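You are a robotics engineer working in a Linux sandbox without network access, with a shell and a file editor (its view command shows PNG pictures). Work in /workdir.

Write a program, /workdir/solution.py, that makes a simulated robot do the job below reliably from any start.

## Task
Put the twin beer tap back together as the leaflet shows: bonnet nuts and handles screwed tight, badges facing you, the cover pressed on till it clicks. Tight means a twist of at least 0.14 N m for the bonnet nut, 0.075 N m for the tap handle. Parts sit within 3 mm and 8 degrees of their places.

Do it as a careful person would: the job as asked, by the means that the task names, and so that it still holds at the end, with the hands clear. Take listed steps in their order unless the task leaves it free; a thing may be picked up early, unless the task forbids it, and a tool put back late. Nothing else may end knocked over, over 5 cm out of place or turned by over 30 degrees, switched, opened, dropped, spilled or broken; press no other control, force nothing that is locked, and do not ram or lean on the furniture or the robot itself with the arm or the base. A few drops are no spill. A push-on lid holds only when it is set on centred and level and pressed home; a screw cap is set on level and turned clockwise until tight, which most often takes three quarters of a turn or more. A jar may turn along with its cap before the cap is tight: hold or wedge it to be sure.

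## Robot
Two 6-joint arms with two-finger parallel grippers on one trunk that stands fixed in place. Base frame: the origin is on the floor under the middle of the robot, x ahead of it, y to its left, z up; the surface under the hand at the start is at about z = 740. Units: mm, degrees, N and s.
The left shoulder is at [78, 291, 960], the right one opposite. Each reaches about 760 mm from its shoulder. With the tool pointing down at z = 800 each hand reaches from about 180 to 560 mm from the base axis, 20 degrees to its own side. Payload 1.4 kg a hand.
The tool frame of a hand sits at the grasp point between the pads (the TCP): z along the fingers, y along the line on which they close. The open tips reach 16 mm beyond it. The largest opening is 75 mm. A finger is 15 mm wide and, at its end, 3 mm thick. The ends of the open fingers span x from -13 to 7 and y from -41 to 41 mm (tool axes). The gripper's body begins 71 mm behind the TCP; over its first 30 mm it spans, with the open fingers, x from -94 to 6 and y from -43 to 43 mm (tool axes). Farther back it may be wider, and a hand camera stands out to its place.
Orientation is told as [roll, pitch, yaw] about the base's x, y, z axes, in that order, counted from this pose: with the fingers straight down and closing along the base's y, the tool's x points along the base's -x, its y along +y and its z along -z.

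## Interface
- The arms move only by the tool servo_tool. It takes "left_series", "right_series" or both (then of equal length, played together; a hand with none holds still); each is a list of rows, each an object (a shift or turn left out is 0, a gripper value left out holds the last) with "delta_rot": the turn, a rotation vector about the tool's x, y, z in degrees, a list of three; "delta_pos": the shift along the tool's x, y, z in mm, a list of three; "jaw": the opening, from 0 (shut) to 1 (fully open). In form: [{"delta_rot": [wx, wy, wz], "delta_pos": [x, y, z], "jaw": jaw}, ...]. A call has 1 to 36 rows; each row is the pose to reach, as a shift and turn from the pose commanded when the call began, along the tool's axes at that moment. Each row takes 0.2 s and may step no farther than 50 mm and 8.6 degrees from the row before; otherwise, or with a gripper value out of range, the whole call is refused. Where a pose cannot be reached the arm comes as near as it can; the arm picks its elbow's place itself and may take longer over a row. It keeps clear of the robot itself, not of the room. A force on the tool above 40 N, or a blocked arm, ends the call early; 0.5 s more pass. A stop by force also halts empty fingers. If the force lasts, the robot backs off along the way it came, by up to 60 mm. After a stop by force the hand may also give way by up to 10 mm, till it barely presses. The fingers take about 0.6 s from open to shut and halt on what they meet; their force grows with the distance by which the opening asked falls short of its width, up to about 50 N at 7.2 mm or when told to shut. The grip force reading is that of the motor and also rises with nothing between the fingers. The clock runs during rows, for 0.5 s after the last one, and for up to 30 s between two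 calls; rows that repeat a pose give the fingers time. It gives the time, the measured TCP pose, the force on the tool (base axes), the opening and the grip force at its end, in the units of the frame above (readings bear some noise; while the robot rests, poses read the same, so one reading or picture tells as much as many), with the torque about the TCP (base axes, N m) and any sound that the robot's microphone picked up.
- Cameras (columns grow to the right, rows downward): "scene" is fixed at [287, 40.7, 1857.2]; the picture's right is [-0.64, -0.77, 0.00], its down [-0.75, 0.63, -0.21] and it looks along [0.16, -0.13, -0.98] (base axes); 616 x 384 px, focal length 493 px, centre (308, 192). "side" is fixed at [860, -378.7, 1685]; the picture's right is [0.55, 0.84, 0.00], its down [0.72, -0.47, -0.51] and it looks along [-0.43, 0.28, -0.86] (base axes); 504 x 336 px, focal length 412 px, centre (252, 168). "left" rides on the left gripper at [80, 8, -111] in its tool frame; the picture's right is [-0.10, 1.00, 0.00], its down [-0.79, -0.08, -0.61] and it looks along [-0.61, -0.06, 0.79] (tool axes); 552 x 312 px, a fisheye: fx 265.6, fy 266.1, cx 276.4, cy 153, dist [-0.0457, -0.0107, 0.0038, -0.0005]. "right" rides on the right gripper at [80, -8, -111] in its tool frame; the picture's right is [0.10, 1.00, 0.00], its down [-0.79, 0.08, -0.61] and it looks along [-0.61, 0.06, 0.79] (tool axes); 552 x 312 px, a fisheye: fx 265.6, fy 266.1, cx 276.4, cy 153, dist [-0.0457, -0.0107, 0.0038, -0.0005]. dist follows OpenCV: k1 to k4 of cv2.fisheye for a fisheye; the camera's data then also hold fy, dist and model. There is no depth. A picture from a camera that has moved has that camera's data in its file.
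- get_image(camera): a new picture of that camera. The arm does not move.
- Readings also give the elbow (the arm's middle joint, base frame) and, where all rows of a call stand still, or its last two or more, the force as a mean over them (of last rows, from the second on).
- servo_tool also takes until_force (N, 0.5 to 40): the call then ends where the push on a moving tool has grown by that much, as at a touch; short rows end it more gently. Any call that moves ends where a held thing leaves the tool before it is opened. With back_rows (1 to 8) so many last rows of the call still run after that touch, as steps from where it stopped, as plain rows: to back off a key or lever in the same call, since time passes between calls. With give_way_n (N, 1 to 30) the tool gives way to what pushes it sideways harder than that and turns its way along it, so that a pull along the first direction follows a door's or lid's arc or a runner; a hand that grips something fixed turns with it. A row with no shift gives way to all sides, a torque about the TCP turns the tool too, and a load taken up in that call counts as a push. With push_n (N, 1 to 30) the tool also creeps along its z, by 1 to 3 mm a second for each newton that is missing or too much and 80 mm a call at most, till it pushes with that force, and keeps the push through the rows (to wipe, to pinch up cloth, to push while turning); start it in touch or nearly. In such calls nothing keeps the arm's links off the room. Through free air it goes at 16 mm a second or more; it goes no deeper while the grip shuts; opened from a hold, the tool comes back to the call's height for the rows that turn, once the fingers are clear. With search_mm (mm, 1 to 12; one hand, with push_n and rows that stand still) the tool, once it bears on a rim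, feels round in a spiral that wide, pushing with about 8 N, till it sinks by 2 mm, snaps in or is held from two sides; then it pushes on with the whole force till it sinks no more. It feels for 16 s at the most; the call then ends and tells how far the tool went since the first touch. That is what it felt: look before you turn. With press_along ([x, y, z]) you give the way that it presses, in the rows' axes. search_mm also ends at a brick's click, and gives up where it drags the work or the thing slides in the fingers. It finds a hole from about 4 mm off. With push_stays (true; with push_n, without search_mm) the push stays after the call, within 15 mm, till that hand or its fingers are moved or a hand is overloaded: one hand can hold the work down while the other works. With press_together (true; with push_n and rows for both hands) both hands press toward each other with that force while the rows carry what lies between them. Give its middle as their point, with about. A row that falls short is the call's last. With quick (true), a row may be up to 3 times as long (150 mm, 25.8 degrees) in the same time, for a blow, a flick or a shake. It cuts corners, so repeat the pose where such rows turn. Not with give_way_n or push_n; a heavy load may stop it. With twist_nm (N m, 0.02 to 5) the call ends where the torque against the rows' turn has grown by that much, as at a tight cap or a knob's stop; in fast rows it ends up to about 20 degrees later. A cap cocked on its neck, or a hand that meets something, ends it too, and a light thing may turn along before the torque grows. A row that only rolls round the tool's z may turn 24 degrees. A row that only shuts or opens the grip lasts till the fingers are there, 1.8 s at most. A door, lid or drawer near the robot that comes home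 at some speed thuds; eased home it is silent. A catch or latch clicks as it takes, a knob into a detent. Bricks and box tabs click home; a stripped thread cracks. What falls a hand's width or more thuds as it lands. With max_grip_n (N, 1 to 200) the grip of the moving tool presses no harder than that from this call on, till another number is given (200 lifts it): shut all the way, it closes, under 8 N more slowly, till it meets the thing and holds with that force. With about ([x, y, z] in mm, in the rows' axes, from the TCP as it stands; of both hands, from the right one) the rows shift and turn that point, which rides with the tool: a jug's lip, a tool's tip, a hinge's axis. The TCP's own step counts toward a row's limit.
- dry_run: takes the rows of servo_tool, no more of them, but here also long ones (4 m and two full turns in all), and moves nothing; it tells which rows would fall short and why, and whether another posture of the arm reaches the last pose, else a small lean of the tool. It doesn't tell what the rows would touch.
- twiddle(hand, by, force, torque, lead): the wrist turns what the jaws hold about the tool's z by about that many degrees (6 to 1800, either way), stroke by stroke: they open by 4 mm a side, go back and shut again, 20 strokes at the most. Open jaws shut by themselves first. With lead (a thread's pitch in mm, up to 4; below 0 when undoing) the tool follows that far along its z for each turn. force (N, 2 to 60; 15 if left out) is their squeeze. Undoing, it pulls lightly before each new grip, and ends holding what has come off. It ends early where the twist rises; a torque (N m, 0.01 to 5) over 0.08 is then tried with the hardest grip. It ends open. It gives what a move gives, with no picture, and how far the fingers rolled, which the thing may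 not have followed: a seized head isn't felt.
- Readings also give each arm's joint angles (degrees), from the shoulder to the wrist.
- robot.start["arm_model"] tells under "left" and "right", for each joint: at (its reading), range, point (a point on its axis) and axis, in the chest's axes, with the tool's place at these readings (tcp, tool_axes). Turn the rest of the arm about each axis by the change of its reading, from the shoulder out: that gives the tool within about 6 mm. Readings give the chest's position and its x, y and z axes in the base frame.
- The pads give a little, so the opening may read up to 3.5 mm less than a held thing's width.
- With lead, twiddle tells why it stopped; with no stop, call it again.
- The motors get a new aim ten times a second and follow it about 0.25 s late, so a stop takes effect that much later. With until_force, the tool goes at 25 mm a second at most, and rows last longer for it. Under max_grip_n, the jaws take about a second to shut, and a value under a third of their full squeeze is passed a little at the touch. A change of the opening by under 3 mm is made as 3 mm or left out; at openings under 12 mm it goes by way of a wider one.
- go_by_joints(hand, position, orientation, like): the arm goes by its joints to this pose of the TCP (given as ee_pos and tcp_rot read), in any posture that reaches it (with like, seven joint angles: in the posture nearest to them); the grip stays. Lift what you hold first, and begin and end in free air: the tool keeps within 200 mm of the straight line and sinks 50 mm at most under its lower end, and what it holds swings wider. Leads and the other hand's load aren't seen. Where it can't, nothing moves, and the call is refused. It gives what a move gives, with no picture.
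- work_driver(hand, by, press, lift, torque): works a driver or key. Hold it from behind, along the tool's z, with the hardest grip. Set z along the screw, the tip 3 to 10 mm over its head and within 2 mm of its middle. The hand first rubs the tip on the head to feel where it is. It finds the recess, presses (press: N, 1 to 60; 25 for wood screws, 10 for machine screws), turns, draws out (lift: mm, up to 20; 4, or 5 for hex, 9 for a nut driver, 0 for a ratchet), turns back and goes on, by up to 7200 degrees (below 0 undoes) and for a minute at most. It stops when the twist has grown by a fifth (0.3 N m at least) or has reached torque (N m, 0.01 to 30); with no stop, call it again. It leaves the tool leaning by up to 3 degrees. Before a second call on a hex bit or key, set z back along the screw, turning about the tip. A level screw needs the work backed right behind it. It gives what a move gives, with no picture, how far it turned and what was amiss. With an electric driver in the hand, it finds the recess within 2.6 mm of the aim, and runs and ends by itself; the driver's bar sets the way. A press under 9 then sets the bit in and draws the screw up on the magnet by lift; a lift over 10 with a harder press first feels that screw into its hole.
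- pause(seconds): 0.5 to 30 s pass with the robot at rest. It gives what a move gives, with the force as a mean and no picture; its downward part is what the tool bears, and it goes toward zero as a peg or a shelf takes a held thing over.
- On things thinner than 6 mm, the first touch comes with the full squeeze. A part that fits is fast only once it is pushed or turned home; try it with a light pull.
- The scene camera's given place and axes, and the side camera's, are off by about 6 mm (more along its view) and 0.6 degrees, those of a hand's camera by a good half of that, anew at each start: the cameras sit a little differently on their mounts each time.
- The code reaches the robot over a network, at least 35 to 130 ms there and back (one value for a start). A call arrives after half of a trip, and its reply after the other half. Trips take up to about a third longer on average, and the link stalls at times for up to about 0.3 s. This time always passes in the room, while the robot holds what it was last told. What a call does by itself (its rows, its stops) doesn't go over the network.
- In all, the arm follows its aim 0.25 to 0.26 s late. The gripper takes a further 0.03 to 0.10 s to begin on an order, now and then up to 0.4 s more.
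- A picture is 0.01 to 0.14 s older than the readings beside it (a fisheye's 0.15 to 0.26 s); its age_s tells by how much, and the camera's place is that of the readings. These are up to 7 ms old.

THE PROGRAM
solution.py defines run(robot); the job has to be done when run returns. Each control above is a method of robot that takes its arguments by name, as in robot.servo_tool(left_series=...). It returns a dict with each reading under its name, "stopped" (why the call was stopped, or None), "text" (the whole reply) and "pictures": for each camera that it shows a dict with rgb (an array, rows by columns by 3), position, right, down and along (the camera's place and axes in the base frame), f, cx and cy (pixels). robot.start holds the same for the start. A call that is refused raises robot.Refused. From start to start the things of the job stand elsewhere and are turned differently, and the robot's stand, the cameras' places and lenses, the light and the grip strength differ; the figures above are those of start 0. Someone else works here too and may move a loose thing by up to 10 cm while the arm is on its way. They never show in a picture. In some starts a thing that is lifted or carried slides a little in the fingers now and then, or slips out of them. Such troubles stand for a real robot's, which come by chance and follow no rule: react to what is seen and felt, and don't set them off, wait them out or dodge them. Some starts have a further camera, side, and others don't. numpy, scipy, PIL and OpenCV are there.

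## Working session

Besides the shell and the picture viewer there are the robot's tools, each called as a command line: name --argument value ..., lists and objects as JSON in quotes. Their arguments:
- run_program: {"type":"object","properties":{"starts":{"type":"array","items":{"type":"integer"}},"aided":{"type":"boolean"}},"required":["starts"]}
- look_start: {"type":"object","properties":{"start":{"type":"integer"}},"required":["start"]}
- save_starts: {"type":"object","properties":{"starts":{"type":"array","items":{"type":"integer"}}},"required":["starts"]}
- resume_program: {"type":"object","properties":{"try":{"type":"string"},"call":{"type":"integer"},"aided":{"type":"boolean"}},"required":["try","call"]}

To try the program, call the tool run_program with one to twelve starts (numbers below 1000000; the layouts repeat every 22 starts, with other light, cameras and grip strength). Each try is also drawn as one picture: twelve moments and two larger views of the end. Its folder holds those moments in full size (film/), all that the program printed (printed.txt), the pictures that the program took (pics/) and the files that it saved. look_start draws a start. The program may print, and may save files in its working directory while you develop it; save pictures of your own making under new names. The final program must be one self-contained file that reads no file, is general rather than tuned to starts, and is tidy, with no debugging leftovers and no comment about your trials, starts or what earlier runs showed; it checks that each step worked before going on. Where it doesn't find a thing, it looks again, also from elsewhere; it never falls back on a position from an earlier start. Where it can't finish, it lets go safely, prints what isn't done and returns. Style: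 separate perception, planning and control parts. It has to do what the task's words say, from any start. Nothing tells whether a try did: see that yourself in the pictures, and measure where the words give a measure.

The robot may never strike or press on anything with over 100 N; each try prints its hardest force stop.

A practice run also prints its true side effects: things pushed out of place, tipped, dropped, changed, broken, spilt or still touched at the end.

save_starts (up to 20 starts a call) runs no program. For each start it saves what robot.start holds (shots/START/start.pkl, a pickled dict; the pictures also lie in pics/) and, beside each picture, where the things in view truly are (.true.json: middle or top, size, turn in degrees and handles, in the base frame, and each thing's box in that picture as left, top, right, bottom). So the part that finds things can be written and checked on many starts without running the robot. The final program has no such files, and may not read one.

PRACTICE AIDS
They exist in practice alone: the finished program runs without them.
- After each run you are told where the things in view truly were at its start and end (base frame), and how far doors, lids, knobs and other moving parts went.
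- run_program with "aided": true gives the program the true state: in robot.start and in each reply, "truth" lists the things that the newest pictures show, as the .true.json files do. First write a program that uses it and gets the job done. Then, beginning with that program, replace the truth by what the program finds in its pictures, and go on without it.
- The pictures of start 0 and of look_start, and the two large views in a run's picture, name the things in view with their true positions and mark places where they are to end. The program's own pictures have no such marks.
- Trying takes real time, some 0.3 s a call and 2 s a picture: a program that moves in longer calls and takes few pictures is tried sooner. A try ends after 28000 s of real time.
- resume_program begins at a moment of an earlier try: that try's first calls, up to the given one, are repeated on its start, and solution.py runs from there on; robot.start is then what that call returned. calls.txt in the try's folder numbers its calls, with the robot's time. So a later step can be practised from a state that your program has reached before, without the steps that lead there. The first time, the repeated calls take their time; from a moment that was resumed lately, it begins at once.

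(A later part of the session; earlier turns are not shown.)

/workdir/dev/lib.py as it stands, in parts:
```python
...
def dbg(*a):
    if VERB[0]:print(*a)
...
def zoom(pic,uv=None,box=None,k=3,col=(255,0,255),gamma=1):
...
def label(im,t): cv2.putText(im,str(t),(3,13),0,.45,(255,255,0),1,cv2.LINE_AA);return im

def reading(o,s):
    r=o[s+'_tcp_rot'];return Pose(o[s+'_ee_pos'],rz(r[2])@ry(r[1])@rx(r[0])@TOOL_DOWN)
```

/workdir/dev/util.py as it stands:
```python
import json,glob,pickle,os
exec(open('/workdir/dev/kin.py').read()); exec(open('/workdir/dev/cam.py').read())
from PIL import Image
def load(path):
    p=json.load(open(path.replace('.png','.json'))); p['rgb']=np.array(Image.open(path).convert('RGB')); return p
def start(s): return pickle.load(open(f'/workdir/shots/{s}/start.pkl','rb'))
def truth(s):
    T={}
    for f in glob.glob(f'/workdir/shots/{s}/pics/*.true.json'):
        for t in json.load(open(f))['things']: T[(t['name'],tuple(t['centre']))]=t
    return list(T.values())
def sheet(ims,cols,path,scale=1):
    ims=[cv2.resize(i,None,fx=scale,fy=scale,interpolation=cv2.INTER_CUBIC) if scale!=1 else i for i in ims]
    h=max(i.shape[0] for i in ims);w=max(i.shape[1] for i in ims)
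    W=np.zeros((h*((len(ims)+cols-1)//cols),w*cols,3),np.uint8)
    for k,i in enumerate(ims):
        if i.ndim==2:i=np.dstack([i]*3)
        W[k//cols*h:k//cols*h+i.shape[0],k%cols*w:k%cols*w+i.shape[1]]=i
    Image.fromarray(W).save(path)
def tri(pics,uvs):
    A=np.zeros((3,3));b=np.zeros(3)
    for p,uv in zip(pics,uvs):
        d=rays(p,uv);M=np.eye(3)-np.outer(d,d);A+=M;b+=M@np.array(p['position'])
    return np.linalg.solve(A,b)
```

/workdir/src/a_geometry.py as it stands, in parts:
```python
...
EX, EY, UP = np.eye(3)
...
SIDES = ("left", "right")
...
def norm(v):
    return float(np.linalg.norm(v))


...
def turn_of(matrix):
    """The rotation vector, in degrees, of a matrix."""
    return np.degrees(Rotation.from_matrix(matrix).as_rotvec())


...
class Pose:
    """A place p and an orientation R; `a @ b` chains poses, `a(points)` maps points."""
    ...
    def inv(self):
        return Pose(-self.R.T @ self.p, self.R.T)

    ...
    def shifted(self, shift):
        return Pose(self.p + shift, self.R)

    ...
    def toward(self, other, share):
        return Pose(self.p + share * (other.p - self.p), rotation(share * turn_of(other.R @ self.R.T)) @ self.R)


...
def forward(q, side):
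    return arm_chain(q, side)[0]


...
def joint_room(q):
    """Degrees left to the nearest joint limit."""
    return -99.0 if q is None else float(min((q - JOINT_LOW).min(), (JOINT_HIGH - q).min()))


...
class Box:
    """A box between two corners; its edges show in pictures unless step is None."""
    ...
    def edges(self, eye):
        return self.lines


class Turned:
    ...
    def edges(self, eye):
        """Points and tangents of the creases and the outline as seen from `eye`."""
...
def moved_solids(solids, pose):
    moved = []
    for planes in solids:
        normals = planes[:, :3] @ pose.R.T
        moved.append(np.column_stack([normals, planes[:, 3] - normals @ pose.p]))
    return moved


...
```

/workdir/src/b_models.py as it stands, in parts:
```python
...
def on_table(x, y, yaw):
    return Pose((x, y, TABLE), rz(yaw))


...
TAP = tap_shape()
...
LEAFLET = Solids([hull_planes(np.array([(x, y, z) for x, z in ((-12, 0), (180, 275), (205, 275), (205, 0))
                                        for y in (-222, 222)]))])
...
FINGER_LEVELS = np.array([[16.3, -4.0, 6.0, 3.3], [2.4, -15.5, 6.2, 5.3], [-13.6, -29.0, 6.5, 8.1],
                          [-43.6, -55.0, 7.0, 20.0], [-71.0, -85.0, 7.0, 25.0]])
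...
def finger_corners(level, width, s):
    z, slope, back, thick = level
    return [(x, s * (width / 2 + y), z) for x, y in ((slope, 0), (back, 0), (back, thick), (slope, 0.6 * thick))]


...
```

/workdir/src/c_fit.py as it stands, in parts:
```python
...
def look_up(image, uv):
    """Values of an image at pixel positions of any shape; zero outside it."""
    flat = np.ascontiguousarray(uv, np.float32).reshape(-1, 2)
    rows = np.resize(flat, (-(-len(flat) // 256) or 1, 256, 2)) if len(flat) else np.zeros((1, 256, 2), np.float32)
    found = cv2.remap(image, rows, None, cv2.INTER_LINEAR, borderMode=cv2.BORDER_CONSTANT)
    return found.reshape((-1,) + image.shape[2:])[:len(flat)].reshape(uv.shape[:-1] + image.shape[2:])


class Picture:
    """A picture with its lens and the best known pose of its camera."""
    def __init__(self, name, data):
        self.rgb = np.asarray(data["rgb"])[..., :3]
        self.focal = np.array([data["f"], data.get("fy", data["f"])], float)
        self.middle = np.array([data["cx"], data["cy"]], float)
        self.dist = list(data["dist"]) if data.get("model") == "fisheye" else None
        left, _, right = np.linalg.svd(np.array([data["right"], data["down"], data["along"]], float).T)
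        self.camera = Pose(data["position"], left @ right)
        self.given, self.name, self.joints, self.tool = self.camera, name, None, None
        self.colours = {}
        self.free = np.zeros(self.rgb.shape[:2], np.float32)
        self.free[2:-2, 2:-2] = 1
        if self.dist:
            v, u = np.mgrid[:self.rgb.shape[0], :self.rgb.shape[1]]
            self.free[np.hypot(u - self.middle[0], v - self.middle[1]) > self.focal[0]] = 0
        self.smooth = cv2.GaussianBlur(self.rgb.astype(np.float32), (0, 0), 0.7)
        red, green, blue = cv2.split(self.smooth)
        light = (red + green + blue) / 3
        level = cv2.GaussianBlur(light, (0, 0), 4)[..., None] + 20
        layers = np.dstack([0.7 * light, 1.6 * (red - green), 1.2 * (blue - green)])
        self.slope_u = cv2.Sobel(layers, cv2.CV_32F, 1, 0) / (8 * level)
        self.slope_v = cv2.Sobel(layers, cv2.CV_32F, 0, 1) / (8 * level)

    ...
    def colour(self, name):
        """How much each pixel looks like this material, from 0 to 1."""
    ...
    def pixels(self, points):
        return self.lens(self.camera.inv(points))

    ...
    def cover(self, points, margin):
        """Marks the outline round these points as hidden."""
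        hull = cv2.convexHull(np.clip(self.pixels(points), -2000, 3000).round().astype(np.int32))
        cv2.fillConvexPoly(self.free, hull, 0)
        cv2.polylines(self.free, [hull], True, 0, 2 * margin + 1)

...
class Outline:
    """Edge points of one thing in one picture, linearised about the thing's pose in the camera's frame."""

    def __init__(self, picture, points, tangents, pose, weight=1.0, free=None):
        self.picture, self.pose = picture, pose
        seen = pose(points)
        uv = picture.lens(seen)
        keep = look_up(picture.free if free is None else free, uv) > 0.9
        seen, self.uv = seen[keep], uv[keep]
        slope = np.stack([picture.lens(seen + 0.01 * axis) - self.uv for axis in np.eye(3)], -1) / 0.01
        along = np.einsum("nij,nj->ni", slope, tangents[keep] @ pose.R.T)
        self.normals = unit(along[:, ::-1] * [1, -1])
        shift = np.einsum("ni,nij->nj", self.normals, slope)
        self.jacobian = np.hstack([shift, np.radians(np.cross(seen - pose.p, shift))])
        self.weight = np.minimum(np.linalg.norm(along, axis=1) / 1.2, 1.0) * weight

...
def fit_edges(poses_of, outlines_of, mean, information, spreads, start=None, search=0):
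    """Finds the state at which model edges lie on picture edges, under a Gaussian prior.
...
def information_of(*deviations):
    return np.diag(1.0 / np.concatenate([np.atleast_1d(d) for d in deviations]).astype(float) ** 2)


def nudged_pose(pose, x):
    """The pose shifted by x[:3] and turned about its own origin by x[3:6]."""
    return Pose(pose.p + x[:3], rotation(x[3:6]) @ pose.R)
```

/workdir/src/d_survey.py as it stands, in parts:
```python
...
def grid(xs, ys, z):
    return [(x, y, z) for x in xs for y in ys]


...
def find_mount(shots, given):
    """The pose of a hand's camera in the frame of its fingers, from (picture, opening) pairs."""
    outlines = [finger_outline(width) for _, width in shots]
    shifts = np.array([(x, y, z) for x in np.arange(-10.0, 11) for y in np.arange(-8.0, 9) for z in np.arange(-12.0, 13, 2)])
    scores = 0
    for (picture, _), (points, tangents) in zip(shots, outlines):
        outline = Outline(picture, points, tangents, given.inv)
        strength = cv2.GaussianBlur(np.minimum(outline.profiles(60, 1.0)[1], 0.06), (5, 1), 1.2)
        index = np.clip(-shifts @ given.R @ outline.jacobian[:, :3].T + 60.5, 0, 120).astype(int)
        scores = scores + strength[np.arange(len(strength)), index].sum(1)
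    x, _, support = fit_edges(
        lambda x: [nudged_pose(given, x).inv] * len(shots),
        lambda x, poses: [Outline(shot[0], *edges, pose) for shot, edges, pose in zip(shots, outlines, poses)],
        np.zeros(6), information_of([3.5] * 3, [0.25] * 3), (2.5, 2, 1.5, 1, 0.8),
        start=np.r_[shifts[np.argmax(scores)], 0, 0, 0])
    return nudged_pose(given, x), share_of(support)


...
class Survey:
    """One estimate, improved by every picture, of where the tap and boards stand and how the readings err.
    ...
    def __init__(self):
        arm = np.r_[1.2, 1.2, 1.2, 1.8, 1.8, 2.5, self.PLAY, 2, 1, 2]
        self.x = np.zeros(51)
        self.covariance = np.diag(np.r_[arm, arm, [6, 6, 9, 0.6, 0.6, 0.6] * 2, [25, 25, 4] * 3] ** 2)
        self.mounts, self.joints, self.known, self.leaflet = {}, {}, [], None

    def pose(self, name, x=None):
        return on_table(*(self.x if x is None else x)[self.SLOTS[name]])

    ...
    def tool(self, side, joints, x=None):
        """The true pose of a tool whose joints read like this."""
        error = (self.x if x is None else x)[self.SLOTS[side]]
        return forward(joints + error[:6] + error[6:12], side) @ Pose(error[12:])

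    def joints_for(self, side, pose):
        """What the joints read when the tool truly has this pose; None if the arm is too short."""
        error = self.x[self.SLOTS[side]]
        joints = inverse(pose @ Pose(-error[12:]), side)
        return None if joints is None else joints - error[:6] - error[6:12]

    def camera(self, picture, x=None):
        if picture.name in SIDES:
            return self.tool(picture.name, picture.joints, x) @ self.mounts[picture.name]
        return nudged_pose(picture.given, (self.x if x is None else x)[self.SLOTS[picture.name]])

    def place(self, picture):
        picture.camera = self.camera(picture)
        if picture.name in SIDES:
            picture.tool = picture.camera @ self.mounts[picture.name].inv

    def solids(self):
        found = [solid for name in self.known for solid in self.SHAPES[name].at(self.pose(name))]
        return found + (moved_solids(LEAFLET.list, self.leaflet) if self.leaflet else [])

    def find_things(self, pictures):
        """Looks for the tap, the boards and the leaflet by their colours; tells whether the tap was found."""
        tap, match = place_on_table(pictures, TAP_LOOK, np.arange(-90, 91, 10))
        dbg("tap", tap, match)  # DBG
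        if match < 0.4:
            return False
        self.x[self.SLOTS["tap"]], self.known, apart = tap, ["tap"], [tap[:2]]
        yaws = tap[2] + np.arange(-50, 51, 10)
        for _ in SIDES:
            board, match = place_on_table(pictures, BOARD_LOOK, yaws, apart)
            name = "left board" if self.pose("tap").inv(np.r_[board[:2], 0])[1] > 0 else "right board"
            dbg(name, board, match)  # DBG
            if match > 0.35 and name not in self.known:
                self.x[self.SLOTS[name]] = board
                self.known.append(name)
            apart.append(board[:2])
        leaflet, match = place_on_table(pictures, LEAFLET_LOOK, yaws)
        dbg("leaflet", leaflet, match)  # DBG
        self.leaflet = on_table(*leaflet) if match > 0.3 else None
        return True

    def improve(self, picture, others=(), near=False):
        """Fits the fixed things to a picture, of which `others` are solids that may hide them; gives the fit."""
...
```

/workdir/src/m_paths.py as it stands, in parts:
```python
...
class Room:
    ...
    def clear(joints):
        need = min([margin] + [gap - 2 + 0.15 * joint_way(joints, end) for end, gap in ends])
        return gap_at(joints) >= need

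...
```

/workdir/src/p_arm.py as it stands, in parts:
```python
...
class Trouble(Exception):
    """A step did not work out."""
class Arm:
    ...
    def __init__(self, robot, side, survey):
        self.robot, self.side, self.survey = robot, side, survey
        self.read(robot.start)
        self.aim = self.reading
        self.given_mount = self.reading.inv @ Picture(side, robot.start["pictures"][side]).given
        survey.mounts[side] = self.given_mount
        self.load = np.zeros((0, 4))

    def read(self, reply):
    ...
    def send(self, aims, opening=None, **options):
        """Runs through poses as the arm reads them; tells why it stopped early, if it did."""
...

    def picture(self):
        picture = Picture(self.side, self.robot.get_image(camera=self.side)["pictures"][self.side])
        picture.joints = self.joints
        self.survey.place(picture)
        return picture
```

View /workdir/runs/008_start13/film.png

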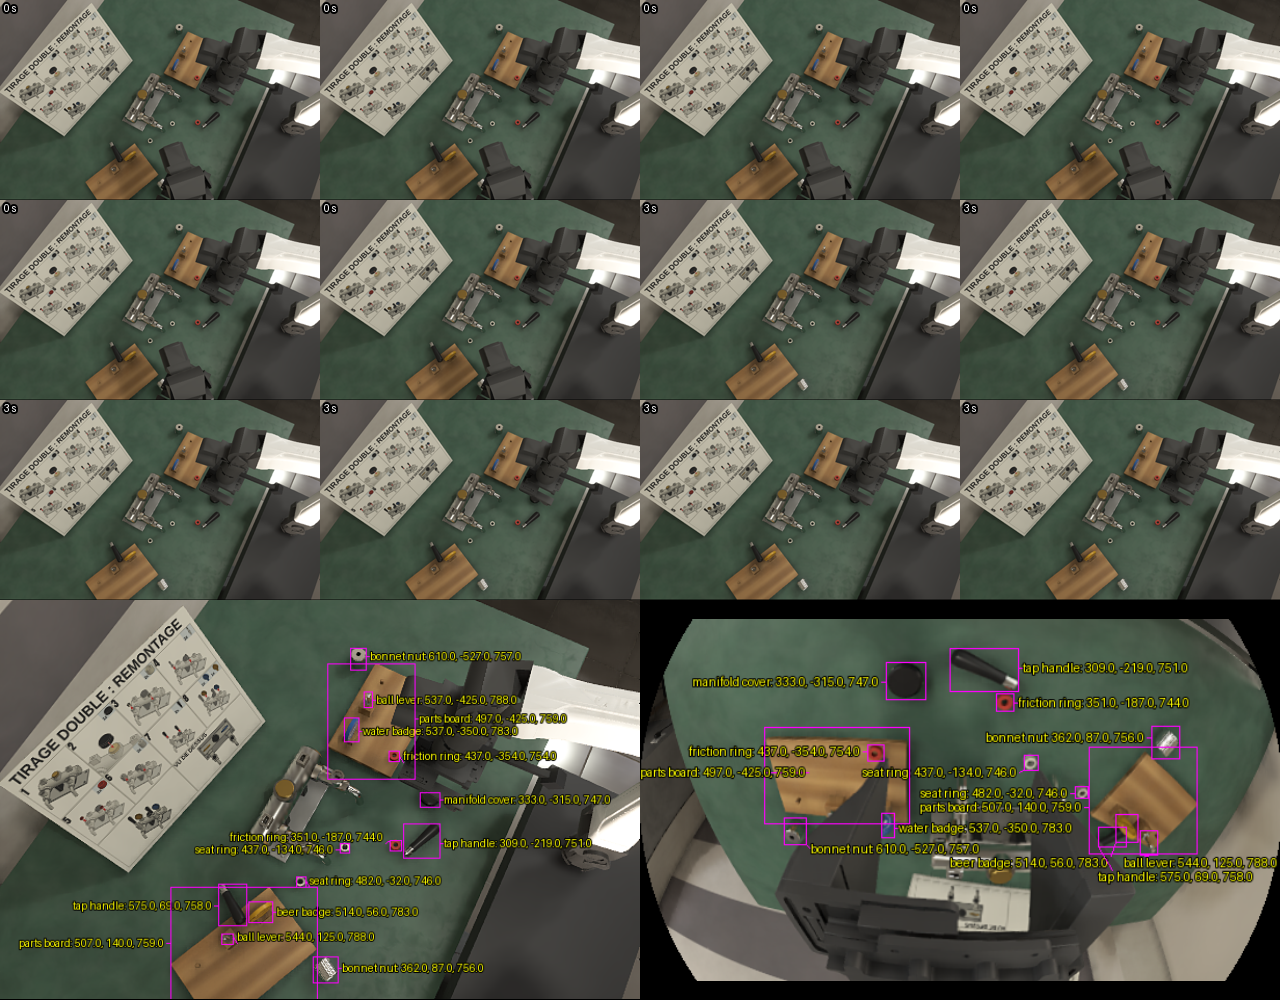

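```bash
cd /workdir/dev; python - <<'E'
from lib import *
ims=[]
for s in(0,13):
    d=start(s)
    for c in('side','left','right'):
        pic=Picture(c,d['pictures'][c])
        U=[]
        for y,col in((500,(255,0,0)),(600,(255,255,0)),(700,(0,255,255))):
            U.append((pic.pixels(np.array(grid(range(0,900,25),(y,-y),740.))),col))
        ims.append(label(zoom(pic,U,k=1.2,gamma=.8),f'{s} {c}'))
sheet(ims,3,'../v/a.png')
for s in range(20):
    d=start(s);print(s,d['left_ee_pos'],d['right_ee_pos'],d['left_tcp_rot'][2],d['right_tcp_rot'][2])
E
```

```text
0 [295.0, 160.3, 1002.3] [266.6, -451.4, 1001.1] -0.2 -0.3
1 [258.9, 91.5, 1028.8] [244.5, -481.4, 1001.4] -0.3 -0.3
2 [287.8, 170.8, 1026.7] [261.3, -82.2, 1002.2] -0.3 -0.3
3 [337.7, 252.7, 1002.3] [258.4, -89.4, 1002.5] -0.2 0.2
4 [269.3, 325.5, 1022.4] [398.9, -298.9, 884.8] -0.2 0.3
5 [274.5, 438.4, 1000.8] [243.0, -481.6, 1002.3] 0.2 -0.2
6 [280.5, 181.1, 1002.3] [276.4, -445.5, 1001.4] -0.2 -0.2
7 [282.5, 429.7, 1000.4] [300.1, -147.0, 1002.2] 0.2 0.1
8 [255.6, 98.8, 1030.5] [282.8, -177.0, 1002.4] -0.2 0.3
9 [321.1, 231.2, 1001.9] [282.2, -429.1, 1000.6] -0.3 -0.3
10 [284.0, 175.4, 1002.1] [278.5, -435.6, 1001.9] -0.3 -0.3
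11 [320.9, 230.4, 1002.2] [261.1, -84.0, 1002.2] -0.2 0.2
12 [281.9, 426.6, 1003.2] [232.3, -490.2, 1001.5] 0.2 -0.2
13 [265.9, 61.6, 1002.5] [303.4, -251.8, 1002.5] -0.3 0.2
14 [270.1, 32.4, 1002.6] [296.0, -261.5, 1002.0] -0.3 0.2
15 [230.4, 492.4, 1002.4] [284.6, -426.1, 999.7] 0.3 -0.2
16 [275.9, 186.1, 1032.2] [270.3, -44.9, 1002.5] -0.4 0.2
17 [284.2, 176.4, 1002.3] [268.8, -448.7, 1024.9] -0.3 -0.2
18 [250.8, 106.8, 1024.6] [311.6, -122.0, 1002.4] -0.3 0.2
19 [257.1, 90.1, 1002.6] [240.5, -484.8, 1002.1] -0.3 -0.3
```

View /workdir/v/a.png

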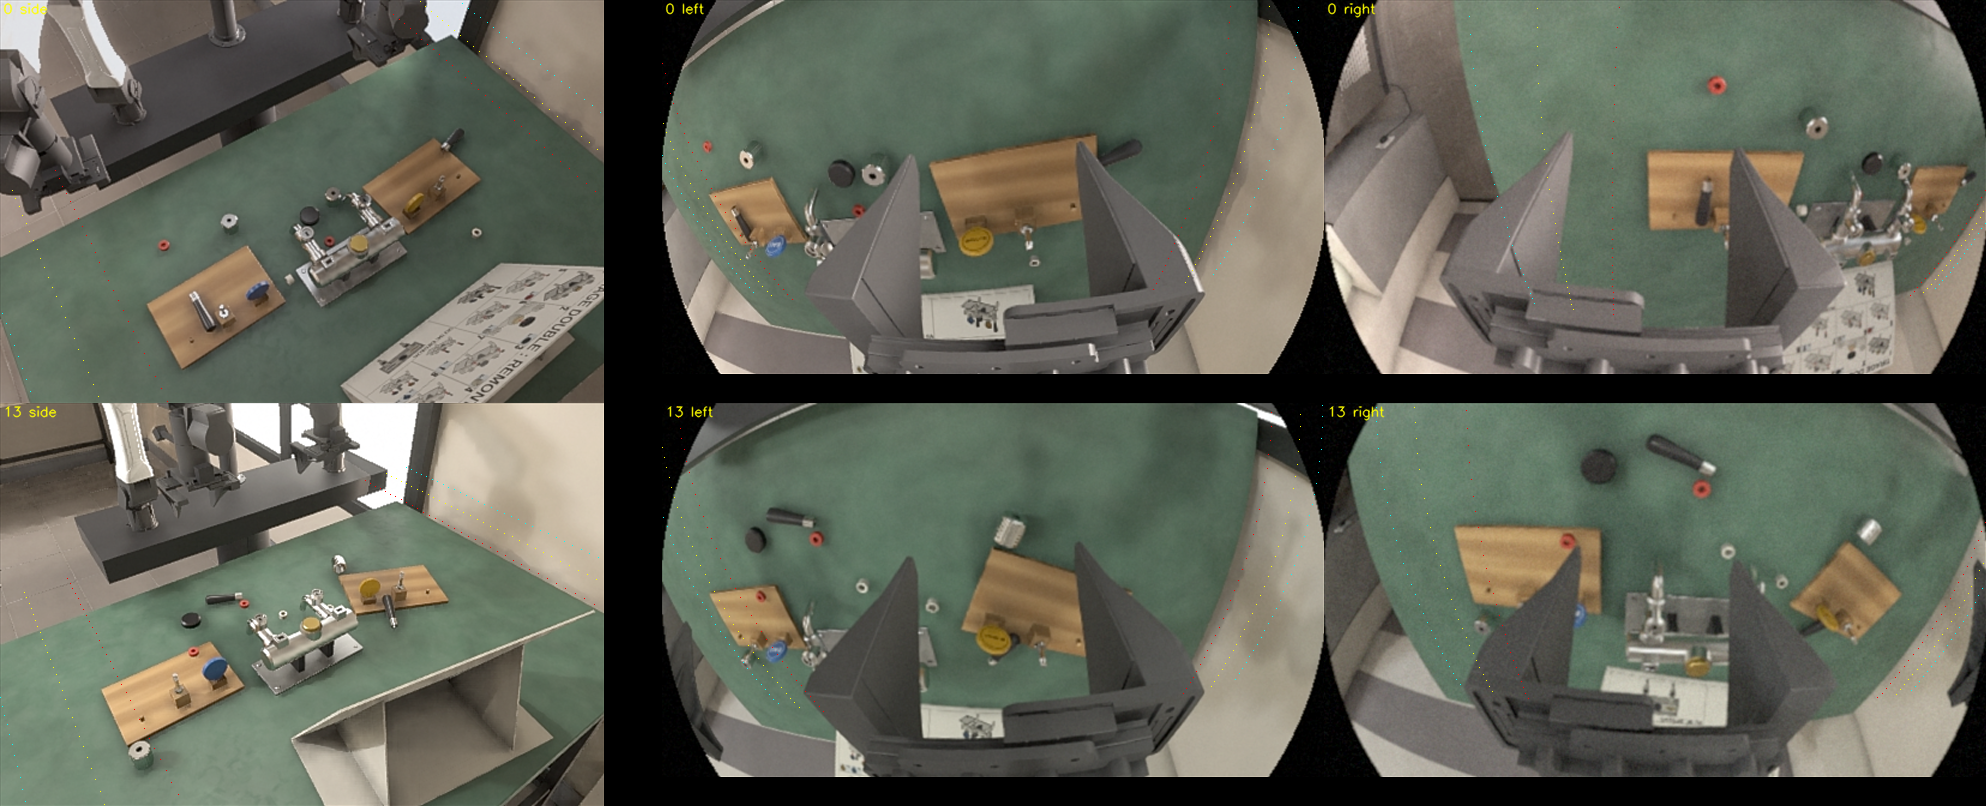

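```bash
cd /workdir/dev; ls ../runs/008_start3/pics | head -8; cat > t2.py <<'E'
from lib import *
D,TR,x,cov,M,known=pickle.load(open('../runs/008_start3/d.pkl','rb'))
fs=sorted(glob.glob('../runs/008_start3/pics/*.png'))
S=Survey();S.x=x;S.covariance=cov;S.known=known;S.mounts={s:Pose(*m) for s,m in M.items()}
d=start(3);gm={s:reading(d,s).inv@Picture(s,d['pictures'][s]).given for s in SIDES}
ims=[];rows=[]
def over(pic):
    return [(pic.pixels(S.pose(n)(S.SHAPES[n].edges(S.pose(n),pic.camera.p)[0])),(255,0,255)) for n in S.known]
for s in SIDES:
    base=load([f for f in fs if s in f][-1]);R=[]
    for k,(sd,q,j,jr,rgb,p,Rm) in enumerate([e for e in D if e[0]==s]):
        base['rgb']=rgb;pic=Picture(s,base);pic.joints=j
        for sg in(1,-1):
            S.place(pic);pic.cover(pic.tool(np.array([c for l in FINGER_LEVELS for c in finger_corners(l,75,sg)])),3)
        cam0=pic.camera;tap=S.pose('tap')
        tool0=pic.tool
        po=lambda x:[(nudged_pose(tool0,x)@S.mounts[s]).inv@tap]
        oo=lambda x,ps:[Outline(pic,*TAP.edges(tap,cam0.p),ps[0])]
        xx,I,sup=fit_edges(po,oo,np.zeros(6),information_of([4]*3,[.7]*3),(3,2,1.4,1,.8,.8))
        R.append(np.r_[j-q,xx,np.array(jr)[[0,1,3,4,5,6]]-j,j])
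        pic.camera=nudged_pose(tool0,xx)@S.mounts[s]
        if k==0:ims.append(zoom(pic,over(pic),(100,0,450,230),3));print(np.sqrt(np.diag(np.linalg.inv(I))))
    R=np.array(R);dq=np.diff(R[:,18:],axis=0,prepend=R[:1,18:])
    print(s);print(np.c_[dq,R[:,:12]]);print('std',R[:,:18].std(0))
sheet(ims,2,'../v/a.png')
E
python t2.py
```

```text
000_left.json
000_left.png
000_right.json
000_right.png
000_scene.json
000_scene.png
000_side.json
000_side.png
[0.29 0.19 0.27 0.09 0.13 0.1 ]
left
[[ 0.    0.    0.    0.    0.    0.   -0.18  0.02  0.09  0.01 -0.36 -0.36  0.03  1.29 -0.08  0.18 -0.15  0.18]
 [-0.29 -0.14  0.02  1.12 -0.12  0.03  0.15  0.05  0.08 -0.46  0.4  -0.49 -0.68 -0.38 -0.19  0.18 -0.01 -0.05]
 [-0.27 -0.36 -0.53  0.41 -0.27 -0.5   0.03  0.2   0.15 -0.36  0.12  0.27 -0.72 -0.34 -0.81  0.18  0.14 -0.1 ]
 [-0.06 -0.08  0.11 -0.26  0.98  1.33 -0.    0.19 -0.08  0.25 -0.16 -0.35 -1.3  -0.92 -0.32  0.09  0.11 -0.03]
 [-1.41 -0.69 -0.57 -0.23 -0.72 -0.8  -0.06  0.65 -0.52  0.16  0.2   0.03 -1.49 -0.85 -0.56  0.24  0.03  0.04]
 [ 3.57  0.06  0.02  1.81  0.19  0.26  0.12  0.17 -0.36 -0.49 -0.04 -0.38 -0.52 -0.05 -0.04  0.09 -0.06  0.04]
 [-1.73 -0.3   0.81 -1.38 -1.41 -1.25  0.23  0.24  0.07  0.06  0.42  0.39 -0.78  0.1  -0.71  0.13  0.29 -0.13]
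 [ 0.18  0.14 -0.11  0.08  0.49 -0.02  0.11 -0.11  0.14  0.16 -0.35  0.11  0.13  0.81 -0.2   0.05  0.07  0.12]
 [ 0.3   1.55 -0.23 -0.62  0.69  0.   -0.06  0.16 -0.39  0.45 -0.35  0.1   0.33  1.38 -0.27  0.02 -0.    0.16]
 [ 0.28 -1.21  0.75 -0.15 -1.25  0.07  0.02  0.32 -0.05 -0.5   0.38 -0.11  0.4   2.13 -0.97  0.14  0.01  0.26]
 [-0.57  0.68 -1.23 -0.43  0.92 -0.15  0.03  0.06  0.04  0.16 -0.15 -0.03 -1.35 -1.2  -0.29  0.26 -0.06 -0.06]
 [ 0.02  0.41 -0.51  0.8   0.86  0.11 -0.07  0.13  0.   -0.4  -0.32 -0.17 -1.16 -0.52  0.23  0.1   0.13 -0.12]
 [-0.19 -0.45  1.79 -0.04 -0.7  -0.16  0.13  0.    0.56 -0.55  0.34  0.11 -0.73 -0.89 -0.91  0.21  0.   -0.16]
 [ 0.12 -0.06 -0.46  0.32 -0.59  0.01  0.05  0.27 -0.05  0.06  0.27 -0.05 -0.37  0.3  -0.5   0.32 -0.1   0.08]
 [ 0.13  0.05 -0.02 -0.16  0.16  0.81 -0.09  0.01  0.33 -0.02 -0.4  -0.23  0.23  0.92 -0.77  0.18 -0.03  0.15]
 [ 0.07 -0.23  0.4  -0.32  0.34 -1.16 -0.02 -0.1   0.57 -0.24 -0.31  0.24  0.47  0.96 -0.94  0.12  0.08  0.24]
 [-0.17 -0.06 -0.82  0.51 -0.18  1.41  0.09 -0.1   0.12  0.04  0.2  -0.22 -0.22  0.22 -0.4   0.13  0.09  0.11]
 [ 0.09  0.11  0.77 -0.13 -0.02 -0.87  0.18 -0.17  0.15 -0.11  0.27  0.34  0.16  0.74 -0.26  0.07 -0.08  0.25]
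 [ 0.54  0.01 -0.94  0.2   0.08  0.81  0.19  0.06 -0.26  0.18  0.08 -0.27  0.21  1.42  0.05  0.06 -0.09  0.14]
 [-0.42 -0.05  0.06 -0.02 -0.26  0.07  0.25 -0.03 -0.19  0.03  0.16 -0.09 -0.77 -0.7  -0.34  0.18 -0.13 -0.04]
 [ 0.32 -0.07 -0.54  0.05  1.07 -0.59  0.16  0.33 -0.23  0.02 -0.21  0.32  0.38  1.08 -0.69  0.05  0.    0.11]
 [-0.62 -0.05  1.13 -0.61 -0.41  0.51  0.32 -0.31  0.45 -0.14  0.54 -0.09 -0.94 -0.51  0.06  0.24 -0.08 -0.11]
 [ 0.09  0.09 -0.21  0.15 -0.16 -0.62  0.17 -0.14  0.05  0.14  0.36  0.18 -0.74 -0.07 -0.29  0.2  -0.18  0.08]
 [-0.03 -0.07 -0.11  0.48 -0.17  0.06  0.02  0.19  0.19 -0.3   0.09 -0.3  -0.75 -0.   -0.57  0.22  0.02 -0.04]]
std [0.12 0.2  0.27 0.27 0.29 0.25 0.6  0.88 0.33 0.08 0.1  0.13 0.03 0.05 0.07 0.06 0.05 0.03]
[0.34 0.22 0.32 0.11 0.15 0.1 ]
right
[[ 0.    0.    0.    0.    0.    0.    0.03 -0.05 -0.17  0.01 -0.11  0.41  0.02 -1.   -0.29  0.02 -0.04 -0.21]
 [ 0.23  0.01 -1.02 -0.53 -0.39  3.5   0.03  0.07 -0.61  0.8   0.17 -0.27 -0.17 -1.28 -0.72 -0.16 -0.11 -0.15]
 [-1.34  0.64 -0.66  0.16  0.76 -2.04  0.1   0.18 -0.51  0.07 -0.36  0.48 -1.39  1.44 -0.33  0.04 -0.05  0.06]
 [ 0.21  0.04  2.04  0.2   1.2   0.07 -0.08  0.18 -0.46 -0.4  -0.24 -0.12  0.    0.31 -0.08  0.04  0.04 -0.09]
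 [-0.05 -0.17 -0.1  -0.11 -1.73 -0.04 -0.15  0.26 -0.02  0.05  0.03 -0.1  -0.57  0.05 -1.01 -0.07  0.07 -0.12]
 [-0.71  0.51 -0.46 -1.37  0.49  1.44 -0.1   0.1  -0.12 -0.04 -0.15 -0.38 -1.44  1.22 -0.3   0.05  0.17  0.34]
 [ 1.35 -0.22 -0.36  3.69  0.13 -3.07 -0.27  0.34 -0.24 -0.39 -0.26  0.23  0.64 -0.44 -1.22 -0.03 -0.03 -0.08]
 [-0.72 -0.03 -0.62 -1.77 -1.12  3.1  -0.1   0.37 -0.42  0.54 -0.04 -0.21 -1.35  0.95 -1.   -0.1  -0.02  0.12]
 [ 1.19 -1.75  0.52 -1.36  1.52 -1.18 -0.13  0.58 -1.02  0.97 -0.09  0.2  -0.37 -0.92 -1.29 -0.01  0.07 -0.12]
 [-0.39  0.38  1.47  3.08 -1.94 -0.03 -0.23 -0.19 -0.8   0.41  0.15 -0.14 -0.56  0.69 -0.56  0.06 -0.14  0.15]
 [-0.71  0.72 -1.71  0.    0.02 -0.61 -0.09 -0.2  -0.35  0.57  0.08  0.26 -1.25  1.19 -0.25 -0.04 -0.09  0.08]
 [ 0.7  -0.34  0.79 -2.16  0.55 -1.42 -0.21 -0.11 -0.27  0.84 -0.2   0.15 -0.14 -0.89 -0.95  0.04  0.07 -0.14]
 [-0.23  0.14  0.33  0.    0.27  2.    0.03 -0.36 -0.01  0.26  0.06 -0.05 -0.79  0.92 -0.37 -0.07 -0.08  0.14]
 [-0.02  0.24  0.04 -0.47 -0.37 -0.1  -0.02 -0.14  0.13  0.02  0.08 -0.01 -0.85  0.81 -0.89 -0.02 -0.01  0.03]
 [-0.11  0.02 -0.04  0.44  0.02 -1.29  0.1   0.05 -0.2   0.09 -0.25  0.22 -1.11  1.42 -0.6  -0.04  0.06  0.16]
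 [ 0.36  0.07 -0.39  0.11  0.03  0.22  0.02 -0.16 -0.09  0.05 -0.1  -0.09 -0.11 -0.89 -0.47  0.01 -0.06 -0.13]
 [-0.15  0.02  0.53 -0.77  0.62  0.21 -0.04 -0.02 -0.02  0.24 -0.48 -0.19 -0.65  0.32 -0.74  0.01  0.06  0.16]
 [-0.24  0.11 -0.15  0.34 -0.25  0.39  0.18 -0.14 -0.01 -0.19  0.13 -0.13 -0.79  1.2  -0.19 -0.03 -0.06  0.18]
 [ 0.39  0.02 -0.12  0.1  -0.09  0.33  0.07  0.27 -0.42  0.23  0.25  0.12  0.04 -1.43 -0.55 -0.14 -0.03 -0.17]
 [ 0.19 -0.08 -0.08  0.17 -0.17 -0.6   0.21  0.05 -0.08 -0.04  0.43  0.19  0.42 -1.37 -1.21 -0.06  0.14 -0.19]
 [-0.31 -0.35  0.49 -0.34  0.29 -0.01  0.01  0.01  0.17 -0.11 -0.34  0.11 -0.81  1.07 -1.04 -0.11  0.21  0.06]
 [-0.06  0.34 -0.82  0.99 -0.27  0.03  0.14 -0.13  0.04 -0.39  0.03  0.03 -0.81  0.34 -0.05 -0.02 -0.02  0.02]
 [ 0.35 -0.06  0.16 -0.51  0.41  0.05  0.07 -0.08  0.02  0.09 -0.18 -0.1  -0.03 -1.11 -0.32  0.08  0.1  -0.1 ]
 [-0.2   0.09  0.36 -0.14 -0.14  0.08  0.19 -0.14  0.13  0.02 -0.06  0.12 -0.92  0.19 -0.62 -0.16 -0.11 -0.01]]
std [0.13 0.22 0.3  0.37 0.21 0.21 0.56 0.98 0.37 0.07 0.09 0.14 0.03 0.04 0.06 0.05 0.05 0.04]
```

View /workdir/v/a.png

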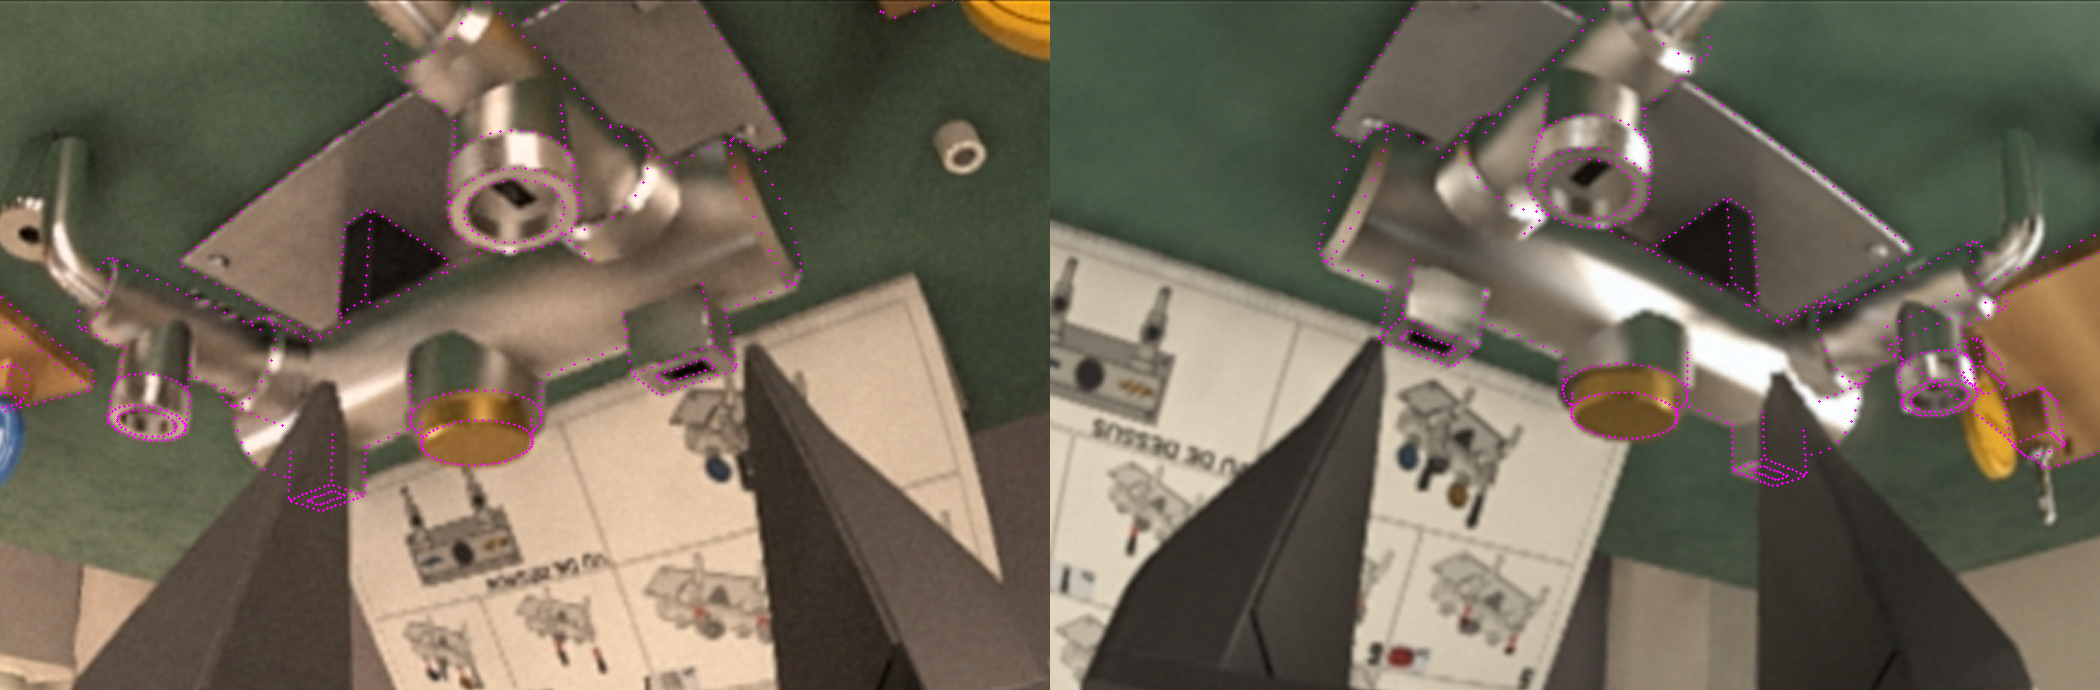

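```bash
cd /workdir/src; python - <<'E'
s=open('p_arm.py').read()
s=s.replace("        self.load = np.zeros((0, 4))\n","        self.load, self.lag = np.zeros((0, 4)), np.zeros(6)\n")
s=s.replace('''    def picture(self):''','''    def aim_for(self, pose):
        joints = self.survey.joints_for(self.side, pose)
        if joint_room(joints) < -1:
            raise Trouble("the %s hand cannot reach that far" % self.side)
        return forward(joints - self.lag, self.side)

    def glide(self, pose, step=12.0, opening=None, **options):
        """Goes to a pose in a straight line, by `step` millimetres a row."""
        goal = self.aim_for(pose)
        count = max(norm(goal.p - self.aim.p) / step, norm(turn_of(goal.R @ self.aim.R.T)) / 6, 1)
        count = min(math.ceil(count), 35)
        aims = [self.aim.toward(goal, (k + 1) / count) for k in range(count)]
        return self.send(aims + [goal], opening, **options)

    def settle(self, pose, onward=-UP, within=0.5):
        """Comes to rest at a pose, each joint arriving from the side that it will go on from."""
        goal = self.survey.joints_for(self.side, pose)
        before = self.survey.joints_for(self.side, pose.shifted(-5 * onward))
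        if goal is None or before is None:
            raise Trouble("the %s hand cannot reach that far" % self.side)
        run_up = before - goal + np.array([0.7, 0, 0, 0, 1.0, 1.0])
        for _ in range(4):
            aim = goal - self.lag
            if self.send([forward(aim + share * run_up, self.side) for share in (1, 1, 0.6, 0.3, 0.1, 0, 0)]):
                raise Trouble("the %s hand met something" % self.side)
            self.lag = self.joints - aim
            if norm(self.pose.p - pose.p) < within:
                break

    def grip(self, opening, force=200):
        self.send([self.aim] * 2, opening, max_grip_n=force)

    def picture(self):''')
s=s.replace('''        self.survey.place(picture)
        return picture''','''        self.survey.place(picture)
        for s in (1, -1):
            corners = [corner for level in FINGER_LEVELS for corner in finger_corners(level, self.width, s)]
            picture.cover(picture.tool(corners), 3)
        picture.cover(picture.tool(grid(np.linspace(-94, 8, 5), np.linspace(-60, 60, 9), -62)), 3)
        return picture''')
open('p_arm.py','w').write(s)
s=open('d_survey.py').read()
s=s.replace('''outline = Outline(picture, points, tangents, given.inv)''','''outline = Outline(picture, points, tangents, given.inv, masked=False)''')
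s=s.replace("Outline(shot[0], *edges, pose) for","Outline(shot[0], *edges, pose, masked=False)\n                          for")
s=s.replace("self.known, self.leaflet = {}, {}, [], None","self.known, self.furniture = {}, {}, [], {}")
s=s.replace('''        return found + (moved_solids(LEAFLET.list, self.leaflet) if self.leaflet else [])
''','''        return found + [solid for solids in self.furniture.values() for solid in solids]

    def find_walls(self, pictures):
        """Takes whatever lies beyond the mat's left and right edges for walls."""
        tap, reaches = self.pose("tap"), np.arange(300.0, 1100, 10)
        for s in (1, -1):
            points = tap(np.array(grid(np.arange(-330.0, 200, 25), s * reaches, 0)).reshape(-1, len(reaches), 3))
            seen = green = 0
            for picture in pictures:
                uv = picture.pixels(points)
                seen = seen + look_up(picture.free, uv).sum(0)
                green = green + look_up(picture.free * picture.colour("mat"), uv).sum(0)
            bare = (seen > 4) & (green < 0.3 * seen)
            edges = reaches[:-3][bare[:-3] & bare[1:-2] & bare[3:]]
            dbg("wall", s, edges[:1])  # DBG
            if len(edges):
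                wall = Box((-900, s * (edges[0] - 20), 0), (900, s * (edges[0] + 500), 2000), None)
                self.furniture["wall %d" % s] = moved_solids(wall.solids, tap)
''')
s=s.replace('''        self.leaflet = on_table(*leaflet) if match > 0.3 else None
''','''        if match > 0.3:
            self.furniture["leaflet"] = moved_solids(LEAFLET.list, on_table(*leaflet))
''')
open('d_survey.py','w').write(s)
s=open('c_fit.py').read()
s=s.replace("weight=1.0, free=None):","weight=1.0, masked=True):").replace("keep = look_up(picture.free if free is None else free, uv) > 0.9","keep = look_up(picture.free if masked else picture.inside, uv) > 0.9")
s=s.replace("        self.smooth = cv2","        self.inside = self.free.copy()\n        self.smooth = cv2")
open('c_fit.py','w').write(s)
E
cd ../dev; cat > t3.py <<'E'
from lib import *
import lib
log=[]
lib.dbg=lambda *a:log.append(a)
for s in range(20):
    d=start(s);log.clear()
    pics=[Picture(c,d['pictures'][c]) for c in('scene','side','left','right')]
    S=Survey();S.find_things(pics[:1]);S.improve(pics[0],near=True);log.clear();S.improve(pics[1]);S.find_walls(pics)
    print(s,log[0][2:],log[1:],S.x[30:42])
E
python t3.py
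```

```text
0 ('doubt 6.1', [[145.0, 259.0], [49.0, 80.0], [41.0, 70.0]], '0.58') [('wall', 1, array([650.])), ('wall', -1, array([660.]))] [ -3.68   2.57 -12.36   0.18   0.55  -0.06   7.17  -3.76   5.13   0.13  -0.33  -0.07]
1 ('doubt 6.0', [[151.0, 266.0], [31.0, 62.0], [43.0, 75.0]], '0.56') [('wall', 1, array([660.])), ('wall', -1, array([650.]))] [-1.81 -2.46 -1.95  0.1   0.04  0.01  2.59  2.63 -2.07  0.09  0.03  0.06]
2 ('doubt 5.8', [[122.0, 225.0], [19.0, 39.0], [45.0, 81.0]], '0.54') [('wall', 1, array([660.])), ('wall', -1, array([650.]))] [-0.29 -0.02 -7.73  0.1   0.45 -0.16  1.45 -0.16 -8.09  0.05 -0.27  0.06]
3 ('doubt 6.0', [[127.0, 227.0], [40.0, 67.0], [15.0, 43.0]], '0.54') [('wall', 1, array([640.])), ('wall', -1, array([700.]))] [ 0.51 -1.33 -6.66 -0.26  0.23 -0.26  0.87  2.9  -2.57 -0.31 -0.07  0.16]
4 ('doubt 6.4', [[135.0, 230.0], [60.0, 95.0], [32.0, 55.0]], '0.60') [('wall', 1, array([650.])), ('wall', -1, array([470.]))] [ 0.18  1.15  0.84  0.05 -0.02 -0.04 -0.31 -1.29 -2.68  0.22  0.07  0.07]
5 ('doubt 6.6', [[160.0, 265.0], [50.0, 76.0], [56.0, 97.0]], '0.61') [('wall', 1, array([650.])), ('wall', -1, array([700.]))] [-3.4   1.29  5.1  -0.24  0.05  0.48  3.54 -0.96 -2.85  0.03 -0.09 -0.29]
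6 ('doubt 5.9', [[129.0, 241.0], [49.0, 99.0], [29.0, 52.0]], '0.53') [('wall', 1, array([650.])), ('wall', -1, array([790.]))] [ 0.11 -1.68  8.28  0.07  0.22 -0.27  0.3   2.34 -5.15 -0.22 -0.13  0.06]
7 ('doubt 5.4', [[123.0, 215.0], [39.0, 65.0], [38.0, 69.0]], '0.58') [('wall', 1, array([660.])), ('wall', -1, array([650.]))] [ 1.73 -1.27  7.23 -0.35 -0.03  0.05 -2.46  2.91 -7.74 -0.05  0.09 -0.32]
8 ('doubt 6.1', [[156.0, 267.0], [44.0, 78.0], [48.0, 90.0]], '0.57') [('wall', 1, array([690.])), ('wall', -1, array([650.]))] [ -0.3   -1.03  -8.82   0.14  -0.19   0.12   0.48   1.17 -13.08   0.3   -0.09  -0.24]
9 ('doubt 6.7', [[173.0, 294.0], [58.0, 90.0], [53.0, 88.0]], '0.60') [('wall', 1, array([620.])), ('wall', -1, array([660.]))] [-0.19  1.25 -3.13  0.17 -0.29  0.33 -0.05 -2.21 -7.77  0.09 -0.33  0.02]
10 ('doubt 5.3', [[94.0, 191.0], [37.0, 73.0], [21.0, 42.0]], '0.50') [('wall', 1, array([650.])), ('wall', -1, array([640.]))] [  0.18  -1.04 -11.15  -0.38   0.35  -0.14   2.25   3.9   -2.29  -0.3   -0.13  -0.48]
11 ('doubt 5.4', [[116.0, 206.0], [27.0, 51.0], [50.0, 85.0]], '0.57') [('wall', 1, array([670.])), ('wall', -1, array([650.]))] [ 2.83 -1.31 -8.76 -0.01  0.06  0.02 -2.96  1.54 -9.8  -0.3   0.18  0.4 ]
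12 ('doubt 5.2', [[120.0, 208.0], [27.0, 46.0], [48.0, 81.0]], '0.58') [('wall', 1, array([650.])), ('wall', -1, array([690.]))] [-1.01  0.27 -1.93  0.01  0.08  0.04  1.59 -0.37  0.27 -0.17  0.04 -0.25]
13 ('doubt 5.6', [[138.0, 238.0], [41.0, 66.0], [58.0, 89.0]], '0.60') [('wall', 1, array([640.])), ('wall', -1, array([790.]))] [ 0.38 -0.36 -6.38  0.12 -0.45  0.01 -1.24 -0.36 -0.33  0.08  0.16  0.05]
14 ('doubt 4.7', [[103.0, 189.0], [41.0, 67.0], [24.0, 48.0]], '0.55') [('wall', 1, array([650.])), ('wall', -1, array([670.]))] [ 1.94  0.33  4.66  0.14  0.34  0.02 -0.87 -0.96  1.53  0.07 -0.54  0.03]
15 ('doubt 5.9', [[104.0, 185.0], [33.0, 56.0], [26.0, 69.0]], '0.53') [('wall', 1, array([650.])), ('wall', -1, array([650.]))] [-0.81  1.5   2.22 -0.12 -0.17  0.07  0.16 -1.18 -2.53  0.01 -0.02 -0.17]
16 ('doubt 6.4', [[129.0, 224.0], [24.0, 54.0], [48.0, 85.0]], '0.56') [('wall', 1, array([660.])), ('wall', -1, array([660.]))] [ 1.99  0.67 -5.45  0.19  0.05  0.13 -2.13 -1.81 -6.37 -0.16  0.01 -0.02]
17 ('doubt 6.2', [[149.0, 262.0], [33.0, 63.0]], '0.56') [('wall', 1, array([630.])), ('wall', -1, array([650.]))] [ 0.77 -1.88  6.35 -0.22 -0.13 -0.01 -1.24  2.85  3.89 -0.17 -0.18 -0.14]
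18 ('doubt 6.7', [[136.0, 266.0], [25.0, 63.0], [38.0, 80.0]], '0.49') [('wall', 1, array([650.])), ('wall', -1, array([730.]))] [ 2.48  0.52 -6.21  0.09  0.   -0.11 -2.93 -1.02 -1.78 -0.05  0.03  0.31]
19 ('doubt 6.7', [[173.0, 294.0], [48.0, 84.0], [69.0, 98.0]], '0.61') [('wall', 1, array([630.])), ('wall', -1, array([740.]))] [ -2.46  -0.66 -10.86  -0.21  -0.12   0.5    3.6    1.37  -5.09   0.2   -0.02  -0.4 ]
```

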